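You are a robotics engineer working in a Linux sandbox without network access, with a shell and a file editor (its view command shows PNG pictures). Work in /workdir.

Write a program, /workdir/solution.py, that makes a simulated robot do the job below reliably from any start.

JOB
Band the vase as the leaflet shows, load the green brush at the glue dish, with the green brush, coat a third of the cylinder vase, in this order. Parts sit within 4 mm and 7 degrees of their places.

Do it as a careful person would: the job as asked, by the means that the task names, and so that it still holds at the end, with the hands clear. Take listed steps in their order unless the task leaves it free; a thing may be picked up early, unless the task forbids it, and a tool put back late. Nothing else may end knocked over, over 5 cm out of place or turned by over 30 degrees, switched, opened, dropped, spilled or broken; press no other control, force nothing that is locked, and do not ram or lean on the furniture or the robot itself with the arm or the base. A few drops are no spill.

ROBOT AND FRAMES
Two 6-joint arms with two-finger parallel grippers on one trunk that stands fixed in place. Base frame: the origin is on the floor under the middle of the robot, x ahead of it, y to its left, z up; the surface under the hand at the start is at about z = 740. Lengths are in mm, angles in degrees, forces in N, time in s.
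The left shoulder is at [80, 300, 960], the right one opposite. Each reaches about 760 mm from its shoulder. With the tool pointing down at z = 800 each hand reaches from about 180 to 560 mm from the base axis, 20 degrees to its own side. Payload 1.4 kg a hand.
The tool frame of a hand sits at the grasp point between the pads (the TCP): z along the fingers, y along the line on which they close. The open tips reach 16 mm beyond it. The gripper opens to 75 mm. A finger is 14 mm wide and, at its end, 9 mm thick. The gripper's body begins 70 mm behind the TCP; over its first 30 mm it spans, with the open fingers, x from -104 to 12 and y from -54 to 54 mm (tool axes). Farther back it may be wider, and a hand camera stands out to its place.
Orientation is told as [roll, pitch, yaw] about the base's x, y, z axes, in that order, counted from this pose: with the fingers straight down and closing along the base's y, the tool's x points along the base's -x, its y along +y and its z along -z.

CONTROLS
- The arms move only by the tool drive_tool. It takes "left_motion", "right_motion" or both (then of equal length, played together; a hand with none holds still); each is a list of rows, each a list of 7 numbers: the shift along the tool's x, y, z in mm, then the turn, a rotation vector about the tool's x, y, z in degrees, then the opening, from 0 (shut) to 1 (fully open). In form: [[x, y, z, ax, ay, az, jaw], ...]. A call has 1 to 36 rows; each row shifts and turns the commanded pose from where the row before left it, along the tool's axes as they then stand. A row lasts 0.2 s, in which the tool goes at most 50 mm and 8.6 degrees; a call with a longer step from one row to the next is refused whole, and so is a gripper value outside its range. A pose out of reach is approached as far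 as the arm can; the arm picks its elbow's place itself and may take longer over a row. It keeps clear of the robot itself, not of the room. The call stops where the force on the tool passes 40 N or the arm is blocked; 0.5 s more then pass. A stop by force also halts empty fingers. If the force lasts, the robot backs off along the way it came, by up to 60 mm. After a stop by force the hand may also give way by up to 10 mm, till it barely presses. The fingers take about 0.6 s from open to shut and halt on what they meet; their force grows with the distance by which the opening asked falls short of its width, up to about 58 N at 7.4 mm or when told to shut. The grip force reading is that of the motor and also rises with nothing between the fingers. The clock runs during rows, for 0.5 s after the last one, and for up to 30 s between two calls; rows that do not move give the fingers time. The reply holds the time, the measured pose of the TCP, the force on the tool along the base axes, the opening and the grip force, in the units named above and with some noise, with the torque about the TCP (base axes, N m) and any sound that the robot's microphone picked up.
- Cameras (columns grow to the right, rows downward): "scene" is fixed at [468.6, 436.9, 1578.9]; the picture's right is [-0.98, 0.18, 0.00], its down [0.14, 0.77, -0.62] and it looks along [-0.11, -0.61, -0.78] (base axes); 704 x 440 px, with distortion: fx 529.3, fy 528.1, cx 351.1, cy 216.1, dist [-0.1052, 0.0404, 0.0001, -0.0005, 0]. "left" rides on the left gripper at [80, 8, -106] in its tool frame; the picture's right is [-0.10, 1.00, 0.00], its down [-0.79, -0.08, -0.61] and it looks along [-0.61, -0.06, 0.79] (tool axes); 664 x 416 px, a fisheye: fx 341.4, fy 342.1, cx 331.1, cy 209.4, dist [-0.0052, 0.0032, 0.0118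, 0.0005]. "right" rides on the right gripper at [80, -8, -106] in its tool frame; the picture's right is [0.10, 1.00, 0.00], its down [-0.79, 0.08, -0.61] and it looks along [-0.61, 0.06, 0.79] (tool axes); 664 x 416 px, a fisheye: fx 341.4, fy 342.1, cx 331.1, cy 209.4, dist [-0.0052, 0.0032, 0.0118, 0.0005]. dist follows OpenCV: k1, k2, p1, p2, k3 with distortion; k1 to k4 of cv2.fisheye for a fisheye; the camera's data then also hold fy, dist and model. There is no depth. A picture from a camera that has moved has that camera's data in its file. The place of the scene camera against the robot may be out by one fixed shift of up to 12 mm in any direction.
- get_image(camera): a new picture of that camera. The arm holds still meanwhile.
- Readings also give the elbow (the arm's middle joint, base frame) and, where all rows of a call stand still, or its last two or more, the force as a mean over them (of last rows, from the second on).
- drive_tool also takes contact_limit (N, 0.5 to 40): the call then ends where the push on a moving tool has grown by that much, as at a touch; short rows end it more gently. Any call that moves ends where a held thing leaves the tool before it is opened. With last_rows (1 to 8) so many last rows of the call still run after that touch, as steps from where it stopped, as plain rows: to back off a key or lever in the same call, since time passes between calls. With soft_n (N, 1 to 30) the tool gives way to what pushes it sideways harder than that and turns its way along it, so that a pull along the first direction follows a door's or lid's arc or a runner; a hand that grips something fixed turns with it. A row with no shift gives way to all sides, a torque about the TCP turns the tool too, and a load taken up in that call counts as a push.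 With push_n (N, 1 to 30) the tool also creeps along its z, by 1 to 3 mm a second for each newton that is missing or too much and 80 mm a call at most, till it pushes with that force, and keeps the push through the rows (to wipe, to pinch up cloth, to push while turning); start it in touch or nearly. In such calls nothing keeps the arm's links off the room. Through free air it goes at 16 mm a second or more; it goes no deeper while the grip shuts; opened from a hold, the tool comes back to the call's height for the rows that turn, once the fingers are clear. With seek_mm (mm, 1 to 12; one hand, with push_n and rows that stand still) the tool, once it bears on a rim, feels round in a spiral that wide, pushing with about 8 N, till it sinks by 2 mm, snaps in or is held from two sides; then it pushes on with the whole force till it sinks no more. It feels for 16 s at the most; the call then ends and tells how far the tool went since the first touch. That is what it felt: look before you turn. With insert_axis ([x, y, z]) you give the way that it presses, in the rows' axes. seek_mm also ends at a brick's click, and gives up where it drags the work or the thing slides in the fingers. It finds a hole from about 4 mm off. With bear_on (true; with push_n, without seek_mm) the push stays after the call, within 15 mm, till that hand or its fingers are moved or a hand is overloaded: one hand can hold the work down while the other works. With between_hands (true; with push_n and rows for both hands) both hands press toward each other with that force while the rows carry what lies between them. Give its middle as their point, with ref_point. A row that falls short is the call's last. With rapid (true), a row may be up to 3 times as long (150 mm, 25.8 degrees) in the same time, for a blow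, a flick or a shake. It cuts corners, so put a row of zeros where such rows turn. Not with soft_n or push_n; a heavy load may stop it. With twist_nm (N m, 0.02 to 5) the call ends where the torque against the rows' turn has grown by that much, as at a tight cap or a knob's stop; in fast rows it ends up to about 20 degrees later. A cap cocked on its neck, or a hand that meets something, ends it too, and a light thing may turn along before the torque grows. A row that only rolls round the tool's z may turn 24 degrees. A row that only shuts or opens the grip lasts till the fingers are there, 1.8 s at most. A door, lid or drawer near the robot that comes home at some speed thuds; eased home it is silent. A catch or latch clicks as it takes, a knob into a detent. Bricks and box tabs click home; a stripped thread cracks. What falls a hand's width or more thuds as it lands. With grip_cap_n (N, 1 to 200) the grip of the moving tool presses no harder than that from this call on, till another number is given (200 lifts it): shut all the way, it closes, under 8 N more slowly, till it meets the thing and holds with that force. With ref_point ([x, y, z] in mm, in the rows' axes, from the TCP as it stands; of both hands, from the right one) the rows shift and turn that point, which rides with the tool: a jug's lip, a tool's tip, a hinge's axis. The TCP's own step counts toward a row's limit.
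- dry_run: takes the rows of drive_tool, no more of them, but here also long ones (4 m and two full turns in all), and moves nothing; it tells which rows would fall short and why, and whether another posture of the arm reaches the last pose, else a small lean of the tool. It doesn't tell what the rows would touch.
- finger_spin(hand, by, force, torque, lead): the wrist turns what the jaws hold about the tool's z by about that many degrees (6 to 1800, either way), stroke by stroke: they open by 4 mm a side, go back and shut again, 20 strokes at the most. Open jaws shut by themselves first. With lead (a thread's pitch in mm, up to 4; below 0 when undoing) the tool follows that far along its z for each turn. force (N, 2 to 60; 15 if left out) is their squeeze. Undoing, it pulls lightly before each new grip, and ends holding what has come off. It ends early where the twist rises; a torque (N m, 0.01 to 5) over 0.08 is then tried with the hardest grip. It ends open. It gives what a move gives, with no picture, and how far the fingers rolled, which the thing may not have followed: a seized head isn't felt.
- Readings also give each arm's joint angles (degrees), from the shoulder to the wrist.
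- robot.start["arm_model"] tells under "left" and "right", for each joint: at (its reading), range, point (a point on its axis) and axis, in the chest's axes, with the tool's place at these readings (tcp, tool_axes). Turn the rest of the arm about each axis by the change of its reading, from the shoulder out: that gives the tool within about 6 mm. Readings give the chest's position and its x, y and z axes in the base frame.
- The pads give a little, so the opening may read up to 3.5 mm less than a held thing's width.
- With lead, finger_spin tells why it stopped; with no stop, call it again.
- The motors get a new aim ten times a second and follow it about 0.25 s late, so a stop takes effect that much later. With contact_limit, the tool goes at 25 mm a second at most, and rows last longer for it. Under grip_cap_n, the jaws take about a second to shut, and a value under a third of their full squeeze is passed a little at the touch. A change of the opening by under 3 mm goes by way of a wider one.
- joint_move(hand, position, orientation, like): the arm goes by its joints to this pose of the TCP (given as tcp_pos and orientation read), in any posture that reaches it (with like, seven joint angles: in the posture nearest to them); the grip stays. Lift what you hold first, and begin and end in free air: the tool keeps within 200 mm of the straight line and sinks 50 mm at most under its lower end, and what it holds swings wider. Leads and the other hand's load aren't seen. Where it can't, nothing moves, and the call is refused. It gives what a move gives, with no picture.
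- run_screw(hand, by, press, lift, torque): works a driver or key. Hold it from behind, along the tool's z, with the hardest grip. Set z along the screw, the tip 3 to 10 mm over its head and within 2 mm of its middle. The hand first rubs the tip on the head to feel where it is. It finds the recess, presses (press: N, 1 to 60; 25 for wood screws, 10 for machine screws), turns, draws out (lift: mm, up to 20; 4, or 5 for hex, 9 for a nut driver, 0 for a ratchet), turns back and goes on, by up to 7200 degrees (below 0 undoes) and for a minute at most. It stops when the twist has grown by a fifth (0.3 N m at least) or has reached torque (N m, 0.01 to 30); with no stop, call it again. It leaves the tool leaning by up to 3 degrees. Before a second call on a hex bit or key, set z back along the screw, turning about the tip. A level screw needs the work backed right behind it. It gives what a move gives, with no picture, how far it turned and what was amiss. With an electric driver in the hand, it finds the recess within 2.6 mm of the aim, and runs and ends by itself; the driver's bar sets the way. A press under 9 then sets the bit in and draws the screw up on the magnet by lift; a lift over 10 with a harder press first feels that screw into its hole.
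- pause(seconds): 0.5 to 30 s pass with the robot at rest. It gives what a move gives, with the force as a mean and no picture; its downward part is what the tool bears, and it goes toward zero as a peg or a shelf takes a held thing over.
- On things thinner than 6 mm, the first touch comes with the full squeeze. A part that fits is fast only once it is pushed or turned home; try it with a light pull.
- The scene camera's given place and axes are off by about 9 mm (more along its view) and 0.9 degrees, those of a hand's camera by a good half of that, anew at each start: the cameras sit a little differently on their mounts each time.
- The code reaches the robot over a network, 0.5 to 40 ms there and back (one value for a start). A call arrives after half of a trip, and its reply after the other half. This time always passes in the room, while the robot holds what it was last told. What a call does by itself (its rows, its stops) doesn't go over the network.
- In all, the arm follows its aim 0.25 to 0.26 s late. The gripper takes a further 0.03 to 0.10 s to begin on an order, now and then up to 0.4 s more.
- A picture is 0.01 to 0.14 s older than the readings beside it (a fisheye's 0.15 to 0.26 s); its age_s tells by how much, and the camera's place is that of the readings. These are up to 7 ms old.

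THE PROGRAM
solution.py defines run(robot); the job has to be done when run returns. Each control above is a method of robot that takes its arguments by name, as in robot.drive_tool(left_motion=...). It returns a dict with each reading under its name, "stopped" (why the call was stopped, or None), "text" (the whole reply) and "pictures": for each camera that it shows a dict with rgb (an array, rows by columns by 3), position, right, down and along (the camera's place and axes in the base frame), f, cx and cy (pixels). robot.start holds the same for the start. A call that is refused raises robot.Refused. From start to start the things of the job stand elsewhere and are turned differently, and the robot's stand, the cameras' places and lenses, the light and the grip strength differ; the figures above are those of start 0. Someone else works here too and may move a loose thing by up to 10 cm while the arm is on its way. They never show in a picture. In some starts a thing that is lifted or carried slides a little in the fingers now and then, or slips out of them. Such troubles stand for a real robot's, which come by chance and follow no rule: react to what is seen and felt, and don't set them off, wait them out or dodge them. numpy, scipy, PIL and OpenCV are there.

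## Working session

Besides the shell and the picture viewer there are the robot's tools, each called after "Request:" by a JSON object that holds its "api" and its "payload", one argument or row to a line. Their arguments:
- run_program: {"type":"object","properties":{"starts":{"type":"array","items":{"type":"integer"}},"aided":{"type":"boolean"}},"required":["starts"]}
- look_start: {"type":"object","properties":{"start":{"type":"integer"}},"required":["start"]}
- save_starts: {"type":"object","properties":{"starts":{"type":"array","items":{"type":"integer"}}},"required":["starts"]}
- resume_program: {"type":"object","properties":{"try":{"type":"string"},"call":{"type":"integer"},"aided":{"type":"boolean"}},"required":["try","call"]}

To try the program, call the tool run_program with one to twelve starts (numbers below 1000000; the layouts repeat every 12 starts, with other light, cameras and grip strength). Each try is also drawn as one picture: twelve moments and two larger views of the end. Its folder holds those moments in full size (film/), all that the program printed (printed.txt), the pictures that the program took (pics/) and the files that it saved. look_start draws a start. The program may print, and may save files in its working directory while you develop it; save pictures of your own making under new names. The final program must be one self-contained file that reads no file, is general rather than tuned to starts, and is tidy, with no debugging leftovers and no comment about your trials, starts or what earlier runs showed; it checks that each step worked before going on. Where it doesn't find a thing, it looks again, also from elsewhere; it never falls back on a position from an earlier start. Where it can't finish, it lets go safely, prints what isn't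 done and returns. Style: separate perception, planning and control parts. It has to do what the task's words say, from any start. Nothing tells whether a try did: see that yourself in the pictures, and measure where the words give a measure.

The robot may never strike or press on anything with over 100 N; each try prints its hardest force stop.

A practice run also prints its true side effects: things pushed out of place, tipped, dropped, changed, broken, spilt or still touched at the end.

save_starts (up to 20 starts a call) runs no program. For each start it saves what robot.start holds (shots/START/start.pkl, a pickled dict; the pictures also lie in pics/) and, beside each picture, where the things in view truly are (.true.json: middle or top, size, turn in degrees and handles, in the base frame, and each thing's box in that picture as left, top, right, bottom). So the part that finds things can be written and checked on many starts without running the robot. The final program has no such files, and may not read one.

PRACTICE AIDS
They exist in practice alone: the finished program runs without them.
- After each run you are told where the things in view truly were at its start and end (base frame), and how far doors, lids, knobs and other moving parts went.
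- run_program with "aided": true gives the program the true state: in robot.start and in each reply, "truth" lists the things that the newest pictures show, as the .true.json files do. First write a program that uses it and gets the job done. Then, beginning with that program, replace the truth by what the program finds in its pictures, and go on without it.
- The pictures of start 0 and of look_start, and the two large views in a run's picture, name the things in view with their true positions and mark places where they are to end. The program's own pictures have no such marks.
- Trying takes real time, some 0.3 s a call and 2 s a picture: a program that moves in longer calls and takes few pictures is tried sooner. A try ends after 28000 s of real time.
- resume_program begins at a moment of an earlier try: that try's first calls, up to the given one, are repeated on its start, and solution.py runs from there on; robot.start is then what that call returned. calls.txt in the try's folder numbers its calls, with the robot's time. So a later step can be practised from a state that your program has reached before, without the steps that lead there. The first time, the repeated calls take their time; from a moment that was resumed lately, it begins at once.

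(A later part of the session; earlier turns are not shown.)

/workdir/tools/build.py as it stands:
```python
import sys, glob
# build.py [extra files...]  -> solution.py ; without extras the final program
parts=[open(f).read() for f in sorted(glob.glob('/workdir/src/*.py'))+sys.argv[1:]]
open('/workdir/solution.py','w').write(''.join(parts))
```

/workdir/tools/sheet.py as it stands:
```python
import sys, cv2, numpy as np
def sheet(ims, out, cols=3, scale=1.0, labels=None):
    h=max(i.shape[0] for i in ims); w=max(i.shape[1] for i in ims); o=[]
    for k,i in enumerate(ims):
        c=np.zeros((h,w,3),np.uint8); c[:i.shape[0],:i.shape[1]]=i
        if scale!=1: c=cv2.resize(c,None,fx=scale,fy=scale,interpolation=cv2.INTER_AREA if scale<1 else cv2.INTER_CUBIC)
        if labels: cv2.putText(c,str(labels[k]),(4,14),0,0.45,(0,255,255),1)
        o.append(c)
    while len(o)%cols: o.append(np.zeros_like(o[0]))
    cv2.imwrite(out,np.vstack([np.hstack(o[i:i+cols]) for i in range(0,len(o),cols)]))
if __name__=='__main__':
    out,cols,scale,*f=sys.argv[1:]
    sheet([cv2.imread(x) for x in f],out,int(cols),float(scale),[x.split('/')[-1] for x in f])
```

```bash
cd /workdir && cat src/70_assembly.py; cat exp/debug.py; cat tools/mk.sh
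```

```text
# ======================================================================================
# The job: finding the things and putting the vase together
# ======================================================================================

LAST_GAP, FIRST_DEPTH = 10.0, 12.0


class Builder(Worker):
    """Finds things, takes them and seats them."""

    def begin(self):
        """Learn how the cameras sit, clear the view and find the board roughly."""
        pictures = self.robot.start["pictures"]
        for hand, arm in self.arms.items():
            self.calibration.find_mount(View(pictures[hand]), arm.posture)
        views = [self.view_of(picture, camera) for camera, picture in pictures.items()]
        for hand in HANDS:
            with contextlib.suppress(Setback):
                self.slide(hand, parking_pose(hand), 200)
        self.calibration.expect_board(views + [self.look("scene")])

    def locate(self):
        """Look around, round by round, until no thing is missing."""
        views = []
        for looks in lookouts(self.calibration.board, self.scene.last_seen(self.missing())):
            for hand, point, distance, elevation in looks:
                self.park(OTHER[hand])
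                views.append(self.look_at(hand, point, distance, elevation))
            self.park(hand)
            views = [view for view in views if view is not None] + [self.look("scene")]
            if not self.calibration.board_settled or sum(map(self.calibration.revise, views)) < 2:
                self.calibration.settle_board(views)
                for view in views:
                    self.calibration.revise(view)
            self.scene.find(views, self.missing())
            if not self.missing():
                return
        raise Setback("the " + " and the ".join(kind.name for kind in self.missing()) + " cannot be found")

    def confirm(self, views, kind, spread=None):
        if not self.scene.confirm(views, kind, spread):
            raise Setback(f"the {kind.name} is not where it was")

    def holder_of(self, kind):
        return next((hand for hand, arm in self.arms.items() if arm.held is kind), None)

    def close_on(self, kind, grasp, spread=None):
        """Come up to a thing, looking on the way, and grip it."""
        hand, arm = grasp.hand, self.arms[grasp.hand]

        def aim():
            return self.scene.places[kind] @ inverse(grasp.in_hand)

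        arm.grasp = grasp
        arm.grip(grasp.opening)
        self.go(hand, backed_off(aim(), grasp.stand_off))
        self.confirm([self.look(hand)], kind, spread)
        self.slide(hand, backed_off(aim(), 0.55 * grasp.stand_off), 60)
        self.confirm([self.look(hand)], kind, spread)
        self.reach(hand, aim())
        arm.grip(0)
        place = self.scene.lift(kind)
        if abs(arm.opening - grasp.width) > 3.5:
            raise Setback(f"the fingers have not closed on the {kind.name}")
        arm.held, arm.in_hand = kind, squared(kind, inverse(self.tool(hand)) @ place, grasp)

    def take(self, kind, grasp):
        self.close_on(kind, grasp)
        self.slide(grasp.hand, shifted(self.tool(grasp.hand), LIFT * Z), free=False)
        self.check_grip(grasp.hand)

    def check_grip(self, hand, view=None):
        """See how the held thing sits in the fingers."""
        arm = self.arms[hand]
        in_hand = self.scene.in_hand([view or self.look(hand, learn=False)], arm.held, self.tool(hand), arm.in_hand, arm.grasp.spread)
        if in_hand is None:
            raise Setback(f"the {arm.held.name} does not sit in the fingers as it should")
        arm.in_hand = in_hand

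    def release(self, hand):
        """Open the fingers, and believe the thing to stay where it is."""
        arm = self.arms[hand]
        self.scene.places[arm.held] = self.tool(hand) @ arm.in_hand
        arm.held = None
        arm.grip(arm.grasp.opening)

    def fetch(self, kind):
        """Take a part so that it can be seated, after moving it first if it lies too awkwardly."""
        for moved in (False, True):
            self.park_both()
            grasp = plan_grasp(self.scene, kind, self.scene.places[kind], clasps(kind), self.empty_space)
            if grasp is not None:
                return self.take(kind, grasp)
            if not moved:
                self.move(kind)
        raise Setback(f"no hand can take the {kind.name}")

    def move(self, kind):
        """Stand a round thing on a better place."""
        self.park_both()
        plan = plan_move(self.scene, kind, self.empty_space)
        if plan is None:
            raise Setback(f"no hand can move the {kind.name} to a better place")
        grasp, site = plan
        self.take(kind, grasp)
        self.set_down(grasp.hand, [site])

    def set_down(self, hand, sites):
        """Stand a held round thing on the first of some level places that will do."""
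        arm = self.arms[hand]
        kind, space = arm.held, self.empty_space(hand, opening=arm.grasp.opening)
        for site in sites:
            effort, spin = best_arrival(space, arm.in_hand, site, 0)
            if effort < math.inf:
                break
        else:
            raise Setback(f"the {kind.name} cannot be set down")
        self.go(hand, shifted(spun(site, spin), HOVER * Z) @ inverse(arm.in_hand))
        self.check_grip(hand)
        self.slide(hand, shifted(spun(site, spin), -3 * Z) @ inverse(arm.in_hand), 25, free=False)
        self.release(hand)
        self.scene.places[kind] = self.scene.levelled(self.scene.places[kind])
        self.withdraw(hand, 80)
        self.confirm([self.look(hand)], kind)

    def watch(self, hand, point, tools):
        """Have a hand look at a point from the side, out of the way of some poses of the other hand."""
        space, other = self.space(hand), self.space(OTHER[hand])
        busy = [other.balls_at(joints) for joints in map(other.joints_for, tools) if joints is not None]
        view = self.look_at(hand, point, 230, 20, replace(space, other_arm=np.vstack([space.other_arm, *busy])))
        if view is None:
            raise Setback(f"the {hand} hand finds no place to watch from")
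        return view

    def line_up(self, hand, approach, aside):
        """Bring a held part square over its seat, or as far aside of it as asked. Gives its foot and the gap that is left."""
        doubt = 4.0
        for _ in range(8):
            measured = approach.measure({camera: self.look(camera, learn=False) for camera in HANDS}, self.tool(hand), doubt)
            if measured is None:
                raise Setback(f"the {approach.kind.name} and its seat are not both to be seen")
            (offset, lean), doubt = measured, 2.0
            self.arms[hand].in_hand = approach.seen[hand][0]
            part = self.tool(hand) @ self.arms[hand].in_hand
            foot, gap = part[:3, 3], -offset[2]
            downward = self.descent(hand, foot)[1]
            miss = offset + aside - gap * downward
            if length(lean) > 2.0 or length(miss) > 4.0 or not 4 < gap < 18:
                self.slide(hand, nudged(part, np.r_[offset + aside - LAST_GAP * downward, lean]) @ inverse(part) @ self.tool(hand), 25)
            elif length(miss) > approach.seat.slack:
                self.nudge(hand, foot, miss, 0.6 * approach.seat.slack)
            else:
                break
        return foot, gap

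    def insert(self, hand, approach):
        """Lower a part into the mouth of its seat, trying a little to each side if it stands on the rim. Gives its depth."""
        outward = direction(bearing_from(hand, self.tool(hand)[:3, 3]))
        for aside in (0 * Z, 0 * Z, outward, -outward, np.cross(Z, outward), np.cross(outward, Z)):
            foot, gap = self.line_up(hand, approach, aside * approach.seat.slack)
            travel = self.lower(hand, foot, gap + FIRST_DEPTH)
            if travel > gap + 5.5:
                return travel - gap
            self.lower(hand, foot - travel * Z, -LAST_GAP)
        raise Setback(f"the {approach.kind.name} does not go into its seat")

    def seat(self, kind):
        """Put a part on its base, under the eyes of both hands."""
        if self.holder_of(kind) is None:
            self.fetch(kind)
        hand, seat = self.holder_of(kind), SEATS[kind]
        arm, watcher = self.arms[hand], OTHER[hand]
        mouth, depth = seat_of(self.scene, kind, arm.in_hand)
        effort, spin = best_arrival(self.empty_space(hand, [VASE]), arm.in_hand, mouth, depth)
        if effort == math.inf:
            self.set_down(hand, free_sites(self.scene, kind, mouth)[:30:3])
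            raise Setback(f"the {kind.name} cannot be brought to its seat in this grip")

        def tool_at(height):
            return spun(self.scene.places[seat.base], spin) @ pose(position=(seat.mouth + height) * Z) @ inverse(arm.in_hand)

        self.go(hand, tool_at(HOVER))
        self.check_grip(hand)
        self.confirm([self.watch(watcher, mouth[:3, 3], [tool_at(-depth), backed_off(tool_at(-depth), 80)])], seat.base)
        entered = self.insert(hand, Approach(self.scene, kind, arm.in_hand))
        home = depth + (2 if depth >= seat.mouth - seat.rest else 0)
        self.slide(hand, shifted(self.tool(hand), (entered - home) * mouth[:3, 2]), 30, free=False)
        self.release(hand)
        self.withdraw(hand, 85)
        views = [self.look(hand), self.look_at(watcher, carry(self.scene.places[seat.base], (seat.rest + 15) * Z), 240, 25)]
        if not self.scene.check_seat([view for view in views if view], kind):
            raise Setback(f"the {kind.name} does not sit in its place")



# ---------------------------------------------------------------- debugging harness
import pickle, copyreg, os, time, functools, traceback
np.set_printoptions(precision=2, suppress=True, linewidth=220)
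RESUME = None; PEEK = False; STOP_AFTER = None
class _P(pickle.Pickler):
    def persistent_id(s, o):
        if isinstance(o, Kind): return 'K' + o.name
        if isinstance(o, Logged): return 'robot'
        if isinstance(o, type) and o.__module__ == Job.__module__: return 'C' + o.__name__
def dump(o, f):
    with open(f, 'wb') as h: _P(h).dump(o)
class Logged:
    def __init__(s, robot): s.robot = robot; s.start = robot.start; s.Refused = robot.Refused; s.count = 0; s.t = 0; s.truth = {}; s.last = robot.start; s.pics = 0
    def __getattr__(s, name):
        def call(**kw):
            r = getattr(s.robot, name)(**kw); s.count += 1; s.t = r.get('time_s', s.t); s.last = r
            for t in r.get('truth') or []: s.truth[t['name']] = t
            if r.get('stopped'): log('STOP', r['stopped'])
            if 'out of reach' in r.get('text', ''): log('SHORT', ' | '.join(l for l in r['text'].splitlines() if not l.startswith(('left_', 'right_', 'chest'))))
            if name == 'drive_tool' and any(w in r.get('text', '') for w in ('thud', 'sound', 'click')): log('SOUND', [l for l in r['text'].splitlines() if 'thud' in l or 'sound' in l])
            return r
        return call
import json; MOVES = open('moves.jsonl', 'w')
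R = None; DEPTH = [0]; SHOTS = []; LOG = open('log.txt', 'w')
def brief(v):
    if isinstance(v, Kind): return v.name
    if isinstance(v, Stroke): return f'S{v.azimuth}/{v.grazing}/{v.slope}'
    if isinstance(v, Match): return f'M({brief(v.pose)} s{v.support:.2f} n{v.seen})'
    if isinstance(v, View): return f'V{getattr(v, "n", "")}'
    if isinstance(v, np.ndarray) and v.shape == (4, 4): return f'<{v[0,3]:.1f},{v[1,3]:.1f},{v[2,3]:.1f} t{min(tilt_of(v), 180 - tilt_of(v)):.1f} y{heading(v[:3,0]):.0f}>'
    if isinstance(v, np.ndarray): return str(v) if v.size <= 8 else f'arr{v.shape}'
    if isinstance(v, float): return f'{v:.2f}'
    if isinstance(v, (list, tuple)): return '(' + ' '.join(map(brief, v[:8])) + ')'
    if isinstance(v, dict): return '{' + ' '.join(f'{brief(k)}:{brief(x)}' for k, x in v.items()) + '}'
    if isinstance(v, (str, int, bool, type(None), np.bool_)): return str(v)
    if isinstance(v, Grasp): return f'Grasp({v.hand} tilt{180 - tilt_of(v.in_hand):.0f} {v.in_hand[:3,3]} off{v.stand_off:.0f} open{v.opening:.0f})'
    return type(v).__name__
def log(*a): print(f'{R.count:4d} {R.t:6.1f} ' + ' ' * DEPTH[0] + ' '.join(map(brief, a)), file=LOG, flush=True)
def trace(owner, name, enter=False, after=None, args=True):
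    f = getattr(owner, name) if not isinstance(owner, dict) else owner[name]
    @functools.wraps(f)
    def g(*a, **k):
        shown = [x for x in a if not isinstance(x, (Worker, Scene, Approach, Space))] if args else []
        if enter: log('>', name, *shown)
        DEPTH[0] += 1; t = time.process_time()
        try: r = f(*a, **k)
        finally: DEPTH[0] -= 1
        t = time.process_time() - t
        if not enter or r is not None: log(name, *([] if enter else shown), '=', r, *(after(*a) if after else []), *([f'cpu{t:.1f}'] if t > 1 and not enter else []))
        return r
    owner.__setitem__(name, g) if isinstance(owner, dict) else setattr(owner, name, g)
def truth_of(*names):
    return [f"{k.split()[0][:4]}:{t['centre']}t{t['tilt']}" for k, t in R.truth.items() if any(n in k for n in names)]
_look = Worker.look
def look(self, camera, learn=True):
    v = _look(self, camera, learn); v.n = len(SHOTS)
    SHOTS.append(dict(n=R.count, cam=camera, pose=v.pose, postures={h: vars(a.posture) for h, a in self.arms.items()}, tools={h: self.tool(h) for h in HANDS}, truth=R.last.get('truth'), label='',
                      places={k.name: p for k, p in self.scene.places.items()}, held={h: (a.held.name, a.in_hand) for h, a in self.arms.items() if a.held}, board=self.calibration.board))
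    log('look', camera, v, *(truth_of(*[a.held.name.split()[0] if a.held is not VASE else 'cylinder' for a in self.arms.values() if a.held], 'cylinder', 'pedestal') if R.truth and not learn else []))
    return v
Worker.look = look
_learn = Calibration.learn
def learn(self, view):
    ok = _learn(self, view)
    if not ok: log('  (board not matched)')
    return ok
Calibration.learn = learn
def install():
    for n in ('locate', 'take', 'seat', 'set_down', 'recover', 'line_up', 'watch', 'withdraw', 'release', 'begin', 'close_on', 'hand_over', 'load', 'measure_grip', 'brush_stripe', 'put_brush_back', 'inspect', 'insert', 'back_out', 'take_brush', 'move') + tuple(globals().get('MORE', ())):
        if hasattr(Job, n): trace(Job, n, enter=True)
    for n in ('go', 'slide'): trace(Worker, n, after=lambda s, h, T, *a: ['err', difference(s.tool(h), np.reshape(T, (-1, 4, 4))[-1]), 'q', s.arms[h].joints.round()])
    trace(Worker, 'nudge'); trace(Worker, 'lower'); trace(Arm, 'grip', after=lambda s, *a: [s.opening])
    trace(Scene, 'find', after=lambda s, *a: [s.places]); trace(Scene, 'check_seat', after=lambda s, v, k: [s.places.get(k)]); trace(Scene, 'in_hand'); trace(Approach, 'measure')
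    trace(Calibration, 'settle_board', after=lambda s, *a: [s.board]); trace(Scene, 'confirm', after=lambda s, v, k, *a: [s.places.get(k)]); trace(Calibration, 'find_mount', after=lambda s, *a: [s.mount_support], args=False)
    g = globals()
    for n in ('search', 'plan_grasp', 'find_board', 'plan_handover', 'plan_dip', 'shows_glue', 'easy_stripes') + tuple(g.get('MORE_FUNCTIONS', ())):
        if n != 'best_arrival': trace(g, n, args=False)
    _press = Painter.press_at
    def press_at(self, stroke, height, way):
        r = _press(self, stroke, height, way); p = local(self.scene.places[VASE], self.tip(self.tool('left'))[:3, 3])
        log('PRESS', stroke.azimuth, stroke.grazing, stroke.slope, height, r, 'sunk', VASE.radius - length(p[:2]), 'z', p[2], 'az', heading(self.tip(self.tool('left'))[:3, 3] - self.scene.places[VASE][:3, 3]) % 360)
        if PEEK:
            self.look('left', learn=False); b, v = (next(t for k, t in R.truth.items() if n in k) for n in ('green', 'cylinder'))
            along = self.tip(self.tool('left'))[:3, 0]; tip = np.array(b['centre']) + 106 * (direction(b['yaw']) * length(along[:2]) + along[2] * Z) - v['centre']
            log('TRUE', f"az {heading(tip) % 360:.0f} r {length(tip[:2]):.1f} z {tip[2] + 72.5:.0f} vase yaw {v['yaw']} tilt {v['tilt']} own az {(heading(tip) - v['yaw']) % 360:.0f} graze {wrap(b['yaw'] - heading(tip)):.0f}")
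        return r
    Painter.press_at = press_at
    _follow = Arm.follow
    def follow(self, path, speed=210.0, free=True):
        b, x = self.bias, self.extra_friction; turning = self.timed(path, speed)[1][-1]; _follow(self, path, speed, free)
        print(json.dumps(dict(n=R.count, hand=self.hand, speed=speed, free=free, held=self.held and self.held.name, **{k: np.round(v, 3).tolist() for k, v in dict(start=path[0], goal=path[-1], got=self.joints, side=self.side, turning=turning, bias=b, extra=x, command=self.command).items()})), file=MOVES, flush=True)
    Arm.follow = follow
    _align_thing = align_thing
    def at(views, kind, *a, **k):
        m = _align_thing(views, kind, *a, **k); log('.', views, kind, m); return m
    g['align_thing'] = at
    _steps = Job.steps
    def steps(self):
        save(self); dump(self, f'state_{R.count}.pkl'); log('== state saved')
        if STOP_AFTER and STOP_AFTER(self): raise RuntimeError('stop')
        yield from _steps(self)
    Job.steps = steps
def save(job): pickle.dump((SHOTS, [], job.calibration.__dict__), open('shots.pkl', 'wb'))
def load_job(path):
    class U(pickle.Unpickler):
        def persistent_load(s, p): return R if p == 'robot' else globals()[p[1:]] if p[0] == 'C' else next(k for k in KINDS if k.name == p[1:])
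    return U(open(path, 'rb')).load()
def upgrade(job):
    if not hasattr(job.scene, 'seated'):
        job.scene.seated = {k for k in SEATS}
        for k, seat in SEATS.items(): job.scene.places[k] = job.scene.places[seat.base] @ pose(position=seat.rest * Z)
    for k, v in dict(coat=Coat(), brush_home=None, measured_grip=None, inspected=False).items(): vars(job).setdefault(k, v)
_print = print
def run(robot):
    global R, print
    R = Logged(robot); install()
    def print(*a, **k):
        if 'file' not in k: log('PRINT', *a)
        _print(*a, **k)
    job = None
    try:
        if RESUME:
            job = load_job(RESUME); upgrade(job); R.count = int(RESUME.split('_')[-1][:-4])
        else:
            job = Job(R); job.begin()
        job.work()
    except Exception:
        log(traceback.format_exc()); _print(traceback.format_exc()[-700:])
    finally:
        if job: save(job); log('END', job.scene.places); _print('sim time', R.t, 'calls', R.count, 'pics', len(SHOTS), 'cpu', round(time.process_time()))
#!/bin/bash
# mk.sh 'python lines to append'  -> debug solution.py
cd /workdir; printf '%s\n' "$@" > /tmp/extra.py; python tools/build.py exp/debug.py /tmp/extra.py && python -m pyflakes solution.py 2>/dev/null | head; python -c "compile(open('/workdir/solution.py').read(), 's', 'exec')"
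```

```bash
cd /workdir && cat exp/x1.py; ls runs | tail -30; ls exp tools; cat tools/show.py; cat tools/build.py
```

```text
RAW = {}
_view_of = Worker.view_of
def view_of(self, picture, camera):
    v = _view_of(self, picture, camera); RAW['last'] = np.asarray(picture['rgb'], np.float32); return v
Worker.view_of = view_of
def bristle_colour(job, view, label):
    m = align([view], BRUSH.shape, job.tool('left') @ job.arms['left'].in_hand, (6, 6, 6, 2, 2, 2), 1000); B = m.pose
    b = view.sample(RAW['last'], view.project(carry(B, box_points(np.arange(86, 102, 1.), np.arange(-5, 5.1, 1), [0])))).mean(0)
    RAW['br'] = b[2] / b[0]
    log('COLOUR', label, view, f's{m.support:.2f}', np.round(b), f'b/r {b[2] / b[0]:.4f} g/r {b[1] / b[0]:.4f}', *truth_of('cylinder'), [t['yaw'] for k, t in R.truth.items() if 'cylinder' in k])
def show(job, label='', first=False):
    H = job.arms['left'].in_hand; tip = pointing((560, 80, 1000), -25, 20)
    job.go('left', tip @ inverse(tip_frame(H)))
    view = job.look_at('right', tip[:3, 3], 240, 15) if first else job.look('right', learn=False)
    bristle_colour(job, view, label); save(job); dump(job, f'state_{R.count}.pkl')
def touch(job, stroke, heights, look=True):
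    arm = job.arms['left']
    way_out = lambda h: stroke.way_out(arm.in_hand, job.scene.places[VASE], h)
    job.go('left', way_out(heights[0])[-1])
    if look:
        view = job.look('left', learn=False); job.confirm([view], VASE, CLOSE_UP_SPREAD); job.check_grip('left', view)
    for k, h in enumerate(heights): job.press_at(stroke, h, way_out(h)[:1] if k == 0 else [])
    job.slide('left', way_out(heights[-1]), 70, free=False)
021_start37
021_start38
021_start39
021_start40
021_start41
021_start42
021_start43
021_start44
021_start45
021_start46
021_start47
022_start45
022_start46
022_start47
023_start51
023_start54
023_start57
023_start58
024_start51
024_start54
024_start57
024_start58
025_start2
026_start57
027_start57
028_start57
029_start57
030_start57
031_start57
032_start57
exp:
a1.py
a2.py
a3.py
a4.py
a5.py
a6.py
b1.py
b2.py
b3.py
base.py
c1.py
d1.py
d2.py
d3.py
d4.py
debug.py
e1.py
e10.py
e11.py
e12.py
e13.py
e14.py
e2.py
e3.py
e4.py
e5.py
e6.py
e7.py
e8.py
e9.py
f1.py
f2.py
g1.py
h1.py
p0.py
p1.py
p2.py
p3.py
paint.py
poses.pkl
rec.pkl
rig.py
s1.py
scene0.pkl
scene1.pkl
scene10.pkl
scene11.pkl
scene2.pkl
scene3.pkl
scene4.pkl
scene5.pkl
scene6.pkl
scene7.pkl
scene8.pkl
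scene9.pkl
t1.py
vis.py
x1.py
x2.py

tools:
build.py
crop.py
dev.py
edit.py
fake.py
grid.py
mk.sh
plot.py
sheet.py
show.py
smoke.py
# show.py RUN out.png scale size  n[:what] ...   : views with the believed outlines (red) and the true ones (green), cropped around a thing
exec(open('/workdir/tools/dev.py').read())
KN = dict(pedestal=PEDESTAL, vase=VASE, wide=WIDE_BAND, lipped=LIPPED_BAND, brush=BRUSH, dish=DISH)
def views_of(run, wanted):
    folder = glob.glob(f'/workdir/runs/{run}*')[0]; shots = pickle.load(open(folder + '/shots.pkl', 'rb'))[0]; ns = {shots[k]['n'] for k in wanted}
    vs, C = load_run(folder, lambda s: s['n'] in ns); by = {v.shot['n']: v for v in vs}
    out = [by[shots[k]['n']] for k in wanted]
    for v in out:
        v.places = {k: v.shot['places'][k.name] for k in KINDS if k.name in v.shot['places']}
        for h, (n, H) in v.shot['held'].items(): v.places[next(k for k in KINDS if k.name == n)] = v.shot['tools'][h] @ H
    return out
if __name__ == '__main__':
    run, out, s, size = sys.argv[1], sys.argv[2], int(sys.argv[3]), int(sys.argv[4]); tiles = []
    specs = [a.split(':') for a in sys.argv[5:]]
    for v, sp in zip(views_of(run, [int(a[0]) for a in specs]), specs):
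        im = canvas(v, s)
        if len(sp) < 4 or sp[3] != 'raw':
            for k, P in v.places.items():
                if k is not LEAFLET: draw(im, v, shape_among([k], v.places), P, s, (0, 0, 255), 0.8)
        if len(sp) > 1: im = around(im, v, carry(v.places[KN[sp[1]]], (float(sp[2]) if len(sp) > 2 else 0) * (X if sp[1] == 'brush' else Z)), s, size)
        im = im.copy(); cv2.putText(im, f'V{sp[0]} {v.cam}', (4, 16), 0, 0.55, (0, 255, 255), 1); tiles.append(im)
    cols = max(1, min(len(tiles), 1500 // tiles[0].shape[1])); H, W = max(t.shape[0] for t in tiles), max(t.shape[1] for t in tiles)
    tiles = [cv2.copyMakeBorder(t, 0, H - t.shape[0], 0, W - t.shape[1], 0) for t in tiles]; tiles += [tiles[0] * 0] * (-len(tiles) % cols)
    cv2.imwrite(out, np.vstack([np.hstack(tiles[k:k + cols]) for k in range(0, len(tiles), cols)]))
import sys, glob
# build.py [extra files...]  -> solution.py ; without extras the final program
parts=[open(f).read() for f in sorted(glob.glob('/workdir/src/*.py'))+sys.argv[1:]]
open('/workdir/solution.py','w').write(''.join(parts))
```

```bash
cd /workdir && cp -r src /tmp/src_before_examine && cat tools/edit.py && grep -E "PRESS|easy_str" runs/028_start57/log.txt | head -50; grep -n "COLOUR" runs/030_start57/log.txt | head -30
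```

```text
def sub(p, a, b, n=1):
    p = p if p.startswith('/') else '/workdir/src/' + p
    s=open(p).read(); assert s.count(a)>=1, (p,a); open(p,'w').write(s.replace(a,b) if n==0 else s.replace(a,b,n))
 176  365.5  easy_stripes = (12 24 36 48 60 72 84 96) cpu4.7
 179  377.9  PRESS 12 -14 8 120.00 True sunk 4.35 z 122.91 az 15.41
 180  381.1  PRESS 12 -14 8 44.00 True sunk 3.98 z 46.01 az 15.40
 185  392.0  PRESS 48 -25 8 120.00 True sunk 4.74 z 121.04 az 44.11
 186  395.1  PRESS 48 -25 8 44.00 True sunk 1.03 z 47.29 az 40.00
 191  406.1  PRESS 84 -25 18 120.00 True sunk 4.31 z 123.03 az 76.55
 192  409.2  PRESS 84 -25 18 44.00 True sunk -2.04 z 42.24 az 78.62
 196  419.7  PRESS 120 -25 30 120.00 True sunk 1.61 z 119.68 az 108.17
 197  422.9  PRESS 120 -25 30 44.00 True sunk -2.86 z 44.39 az 106.36
 201  434.2  PRESS 156 25 8 120.00 True sunk 3.83 z 120.03 az 164.05
 202  437.4  PRESS 156 25 8 44.00 True sunk 0.75 z 48.70 az 168.26
 207  448.3  PRESS 192 25 18 120.00 True sunk 2.98 z 121.39 az 198.78
 208  451.4  PRESS 192 25 18 44.00 True sunk -1.16 z 44.36 az 197.09
 213  461.3  PRESS 228 14 18 120.00 True sunk 4.76 z 118.36 az 226.95
 214  464.5  PRESS 228 14 18 44.00 True sunk 1.11 z 48.10 az 231.79
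 224  490.5  PRESS 240 14 30 120.00 True sunk 1.79 z 120.45 az 248.54
 225  493.6  PRESS 240 14 30 44.00 True sunk 0.03 z 54.04 az 256.82
 230  503.8  PRESS 204 25 18 120.00 True sunk 3.04 z 118.06 az 210.25
 231  507.0  PRESS 204 25 18 44.00 True sunk -0.36 z 45.60 az 208.99
 236  517.7  PRESS 168 25 8 120.00 True sunk 4.87 z 121.30 az 178.18
 237  520.9  PRESS 168 25 8 44.00 True sunk -2.03 z 43.02 az 175.94
 241  532.4  PRESS 132 -36 30 120.00 True sunk 2.38 z 116.49 az 120.05
 242  535.6  PRESS 132 -36 30 44.00 True sunk -3.28 z 42.28 az 110.62
 246  545.0  PRESS 96 -36 18 120.00 True sunk -3.18 z 113.86 az 93.34
 247  548.0  PRESS 96 -36 18 44.00 True sunk -3.95 z 42.88 az 92.45
 252  557.7  PRESS 60 -25 8 120.00 True sunk 3.26 z 118.06 az 57.33
 253  560.9  PRESS 60 -25 8 44.00 True sunk 0.80 z 51.55 az 54.01
 258  571.6  PRESS 24 -14 8 120.00 True sunk 2.40 z 119.47 az 27.08
 259  574.8  PRESS 24 -14 8 44.00 True sunk -0.56 z 51.48 az 20.61
 269  596.4  PRESS 36 -25 8 120.00 True sunk 2.41 z 116.91 az 32.64
 270  599.6  PRESS 36 -25 8 44.00 True sunk 1.95 z 50.24 az 30.36
 275  610.2  PRESS 72 -25 18 120.00 True sunk 4.26 z 119.69 az 65.10
 276  613.4  PRESS 72 -25 18 44.00 True sunk -0.32 z 41.46 az 72.59
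 291  645.9  PRESS 108 -25 30 120.00 True sunk 3.59 z 119.00 az 95.17
 292  649.0  PRESS 108 -25 30 44.00 True sunk 0.16 z 41.52 az 109.88
 296  660.1  PRESS 144 36 8 120.00 True sunk 1.60 z 116.65 az 152.04
 297  663.2  PRESS 144 36 8 44.00 True sunk -0.51 z 47.37 az 159.91
 302  674.0  PRESS 180 25 8 120.00 False sunk 1.36 z 118.16 az 182.69
 303  677.3  PRESS 180 25 8 44.00 True sunk -0.27 z 42.23 az 180.83
 307  686.2  PRESS 216 14 8 120.00 True sunk -1.59 z 121.44 az 223.20
 308  689.4  PRESS 216 14 8 44.00 True sunk 1.64 z 48.56 az 221.16
4: 180  373.6 COLOUR full V0 s0.59 [189. 200. 206.] b/r 1.0890 g/r 1.0600 cyli:[513.0, -98.0, 870.0]t0 (-147.00)
17: 187  388.1 COLOUR stripe50 V2 s0.57 [195. 205. 209.] b/r 1.0695 g/r 1.0477 cyli:[512.0, -99.0, 870.0]t0 (-147.00)
26: 193  402.5 COLOUR stripe58 V3 s0.56 [193. 202. 206.] b/r 1.0675 g/r 1.0467 cyli:[512.0, -99.0, 870.0]t0 (-147.00)
35: 199  417.2 COLOUR stripe66 V4 s0.56 [195. 204. 208.] b/r 1.0674 g/r 1.0471 cyli:[512.0, -99.0, 870.0]t0 (-147.00)
48: 206  432.3 COLOUR stripe74 V6 s0.56 [186. 192. 194.] b/r 1.0478 g/r 1.0354 cyli:[512.0, -99.0, 870.0]t0 (-147.00)
58: 213  448.6 COLOUR stripe82 V7 s0.57 [202. 209. 212.] b/r 1.0467 g/r 1.0351 cyli:[512.0, -99.0, 870.0]t0 (-148.00)
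67: 219  465.3 COLOUR stripe90 V8 s0.56 [189. 195. 197.] b/r 1.0462 g/r 1.0338 cyli:[512.0, -99.0, 870.0]t0 (-147.00)
81: 227  482.6 COLOUR stripe98 V10 s0.54 [174. 177. 178.] b/r 1.0242 g/r 1.0207 cyli:[512.0, -99.0, 870.0]t0 (-148.00)
```

```bash
cd /workdir && cat tools/fake.py tools/smoke.py; sed -n 1,80p tools/dev.py
```

```text
# kinematic stand-in for the robot: checks that a program runs (no physics, start pictures only)
import sys, pickle, os
exec(open('/workdir/solution.py').read())
import json
class Fake:
    class Refused(Exception): pass
    def __init__(s, i):
        s.start = pickle.load(open(f'/workdir/shots/{i}/start.pkl', 'rb')); th = {}
        for c in ['scene', 'left', 'right']:
            for k in range(i % 12, 32, 12):
                for t in json.load(open(f'/workdir/shots/{k}/pics/000_{c}.true.json'))['things']: th[t['name']] = t
        s.start['truth'] = list(th.values()); s.T = {h: read_pose(s.start, h) for h in HANDS}; s.r = dict(s.start); s.t = 0; s.pics = 0; s.calls = 0
    def drive_tool(s, **kw):
        for h in HANDS:
            rows = kw.get(h + '_motion') or []; assert len(rows) <= 36
            for r in rows:
                assert length(r[:3]) <= 50 and length(r[3:6]) <= 8.6 and 0 <= r[6] <= 1, r
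                s.T[h] = s.T[h] @ pose(turn(r[3:6]), r[:3]); s.r[h + '_opening'] = r[6] * 75; s.t += .2
            s.r[h + '_tcp_pos'] = s.T[h][:3, 3].tolist(); s.r[h + '_orientation'] = Rotation.from_matrix(s.T[h][:3, :3] @ FINGERS_DOWN).as_euler('xyz', degrees=True).tolist()
        s.t += .5; s.calls += 1; return dict(s.r)
    def pause(s, seconds): s.t += seconds; return dict(s.r)
    def get_image(s, camera):
        s.pics += 1; p = dict(s.start['pictures'][camera]); p['rgb'] = p['rgb'] * 0 + 100; return dict(pictures={camera: p}, truth=s.start['truth'])
if __name__ == '__main__':
    os.makedirs('/tmp/fake', exist_ok=True); os.chdir('/tmp/fake'); f = Fake(int(sys.argv[1]))
    if len(sys.argv) > 2:
        st = pickle.load(open('/workdir/' + sys.argv[2], 'rb')); f.start['truth'] = list(st['truth'].values())
        for h in HANDS: f.T[h] = tool_pose(h, st['arms'][h]['command']); f.r[h + '_opening'] = st['arms'][h]['opening']
    run(f); print('time', f.t, 'calls', f.calls, 'pics', f.pics)
# runs solution.py the way the runner does, on a kinematic stand-in, until the first pictures
import runpy, os, pickle, sys
os.makedirs('/tmp/fake', exist_ok=True); os.chdir('/tmp/fake')
g = runpy.run_path('/workdir/solution.py')
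class Stop(Exception): pass
class Fake:
    class Refused(Exception): pass
    def __init__(s): s.start = pickle.load(open('/workdir/shots/9/start.pkl', 'rb')); s.T = {h: g['read_pose'](s.start, h) for h in g['HANDS']}; s.r = dict(s.start, stopped=None)
    def drive_tool(s, **kw):
        for h in g['HANDS']:
            for r in kw.get(h + '_motion') or []: s.T[h] = s.T[h] @ g['pose'](g['turn'](r[3:6]), r[:3])
            s.r[h + '_tcp_pos'] = s.T[h][:3, 3].tolist(); s.r[h + '_orientation'] = g['Rotation'].from_matrix(s.T[h][:3, :3] @ g['FINGERS_DOWN']).as_euler('xyz', degrees=True).tolist()
        return dict(s.r)
    def get_image(s, camera): raise Stop
g['run'](Fake())
import glob, pickle, json, sys, time, os
for f in sorted(glob.glob('/workdir/src/*.py')): exec(compile(open(f).read(), f, 'exec'))
sys.path.insert(0, '/workdir/tools')
from sheet import sheet
np.set_printoptions(precision=2, suppress=True, linewidth=200)
def load_start(i): return pickle.load(open(f'/workdir/shots/{i}/start.pkl', 'rb'))
def start_truth(i):
    th = {}
    for c in ['scene', 'left', 'right']:
        for k in range(i % 12, 32, 12):
            for t in json.load(open(f'/workdir/shots/{k}/pics/000_{c}.true.json'))['things']: th[t['name']] = t
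    return th
def canvas(view, s=2, gamma=0.8, mask=False):
    im = (255 * np.clip(view.rgb / 1.15, 0, 1) ** gamma).astype(np.uint8)[..., ::-1].copy()
    if mask: im[view.free * view.open_to < 9000] = (im[view.free * view.open_to < 9000] * [1, 0.6, 1]).astype(np.uint8)
    return cv2.resize(im, None, fx=s, fy=s, interpolation=cv2.INTER_CUBIC)
def dots(im, px, s=2, col=(0, 0, 255), r=1):
    for u in px:
        if abs(u).max() < 3000: cv2.circle(im, tuple(np.round(((u + 0.5) * s - 0.5) * 8).astype(int)), int(r * 8), col, -1, cv2.LINE_AA, 3)
def draw(im, view, shape, frame, s=2, col=(0, 0, 255), r=1):
    P = carry(frame, shape(local(frame, view.eye)).points); dots(im, view.project(P)[view.sees(P)], s, col, r)
def around(im, view, point, s=2, size=90):
    u = np.round(view.project(point) * s).astype(int); p = cv2.copyMakeBorder(im, size * s, size * s, size * s, size * s, 0)
    u = np.clip(u, 0, [im.shape[1], im.shape[0]]); return p[u[1]:u[1] + 2 * size * s, u[0]:u[0] + 2 * size * s]
def fit_mount(view, hand, opening):
    view.pose = nominal_mount(hand); T = transport(view.eye, np.zeros(3))
    m = align([view], finger_shape(hand, opening), pose(), T @ np.diag(np.square([4.5, 3.5, 5, .3, .05, .3])) @ T.T, 800)
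    view.pose = view.given
    return inverse(m.pose) @ nominal_mount(hand), m.support
def mask_hand(view, hand, mount, opening):
    tool = view.pose @ inverse(mount)
    for hull in gripper_hulls(hand, opening): view.hide(carry(tool, hull))
def fit_params(make, p, groups, sig, rounds=4, width=(2, 1.2, 0.8, 0.7, 0.7, 0.7, 0.7, 0.7)):
    """make(p)->shape; groups: list of [views, pose, spread]; joint fit of shape parameters."""
    p = np.array(p, float); p0 = p.copy(); n = len(p); sig = np.broadcast_to(sig, n)
    for it in range(rounds):
        H = np.diag(1 / sig ** 2.); bb = (p0 - p) / sig ** 2; sup = []; poses = []
        for views, guess, spread in groups:
            cov = np.diag(np.square(spread)) if np.ndim(spread) == 1 else spread
            m = align(views, make(p), guess, cov, 100); sup.append(m.support); poses.append(m.pose); A = []; y = []
            for v in views:
                eye = local(m.pose, v.eye); out = make(p)(eye); pts, px, nr = out.in_view(v, m.pose); vis = v.sees(pts)
                if vis.sum() < 3: continue
                J, pl, su = edges_near(v, out, m.pose, np.zeros((6, 6))); vote = su * np.exp(-.5 * (pl / width[it]) ** 2); j = vote.argmax(1); w = np.sqrt(vote.max(1)); r = pl[np.arange(len(j)), j]
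                try: Jp = np.stack([((v.project(carry(m.pose, make(p + 1e-4 * e)(eye).points)) - px) * nr).sum(1)[vis] / 1e-4 for e in np.eye(n)], 1)
                except ValueError: continue
                A.append(np.c_[Jp, J] * w[:, None]); y.append(r * w)
            if not A: continue
            A = np.vstack(A); y = np.concatenate(y); N = A.T @ A / .6 ** 2; b = A.T @ y / .6 ** 2; P = np.linalg.inv(cov + 1e-6 * np.eye(6)); N[n:, n:] += P; b[n:] -= P @ difference(m.pose, guess)
            K = N[:n, n:] @ np.linalg.inv(N[n:, n:]); H += N[:n, :n] - K @ N[n:, :n]; bb += b[:n] - K @ b[n:]
        p = p + np.linalg.solve(H, bb); print(it, 'support', np.percentile(sup, [0, 10, 50, 90]), p)
    return p, poses

NAMES = dict(pedestal='pedestal', vase='cylinder vase', wide='wide', lipped='lipped', brush='green brush', dish='dish', leaflet='leaflet', board='project board')
def pick_truth(truths, n):
    return next((t for k, t in truths.items() if NAMES[n] in k), None)
def load_pic(path):
    p = json.load(open(path[:-4] + '.json')); p['rgb'] = cv2.imread(path)[..., ::-1]; return p
def load_run(folder, only=None):
    """views of a rig run, with poses, masks and the truth restated in the run's own gauge"""
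    shots, log, cal = pickle.load(open(folder + '/shots.pkl', 'rb')); C = Calibration(); vars(C).update(cal)
    files = sorted(f for f in glob.glob(folder + '/pics/*.png') if not os.path.basename(f).startswith('000_'))[-len(shots):]
    truths = {}; out = []
    for s in shots[::-1]:
        for t in s['truth'] or []: truths[t['name']] = t
    for s, f in zip(shots, files):
        for t in s['truth'] or []: truths[t['name']] = t
        if only and not only(s): continue
        v = View(load_pic(f)); v.pose = s['pose']; v.shot = s; v.label = s['label']; v.cam = s['cam']; v.file = f; v.truths = dict(truths); v.cal = C; v.posture = None if s['cam'] == 'scene' else Posture(**s['postures'][s['cam']])
        for h in HANDS:
            P = Posture(**s['postures'][h])
            if h == s['cam']:
                for hull in gripper_hulls(h, P.opening): v.hide(carry(s['tools'][h], hull))
            else: v.hide_behind_balls(body_balls(C.frames(h, P.joints), hand_balls(h, P.opening)))
        v.hide_behind_boxes(TRUNK[:3])
        out.append(v)
    return out, C
def true_pose(v, n):
    """upright pose of a thing's centre in the gauge of the run"""
    B = pick_truth(v.truths, 'board'); t = pick_truth(v.truths, n)
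```

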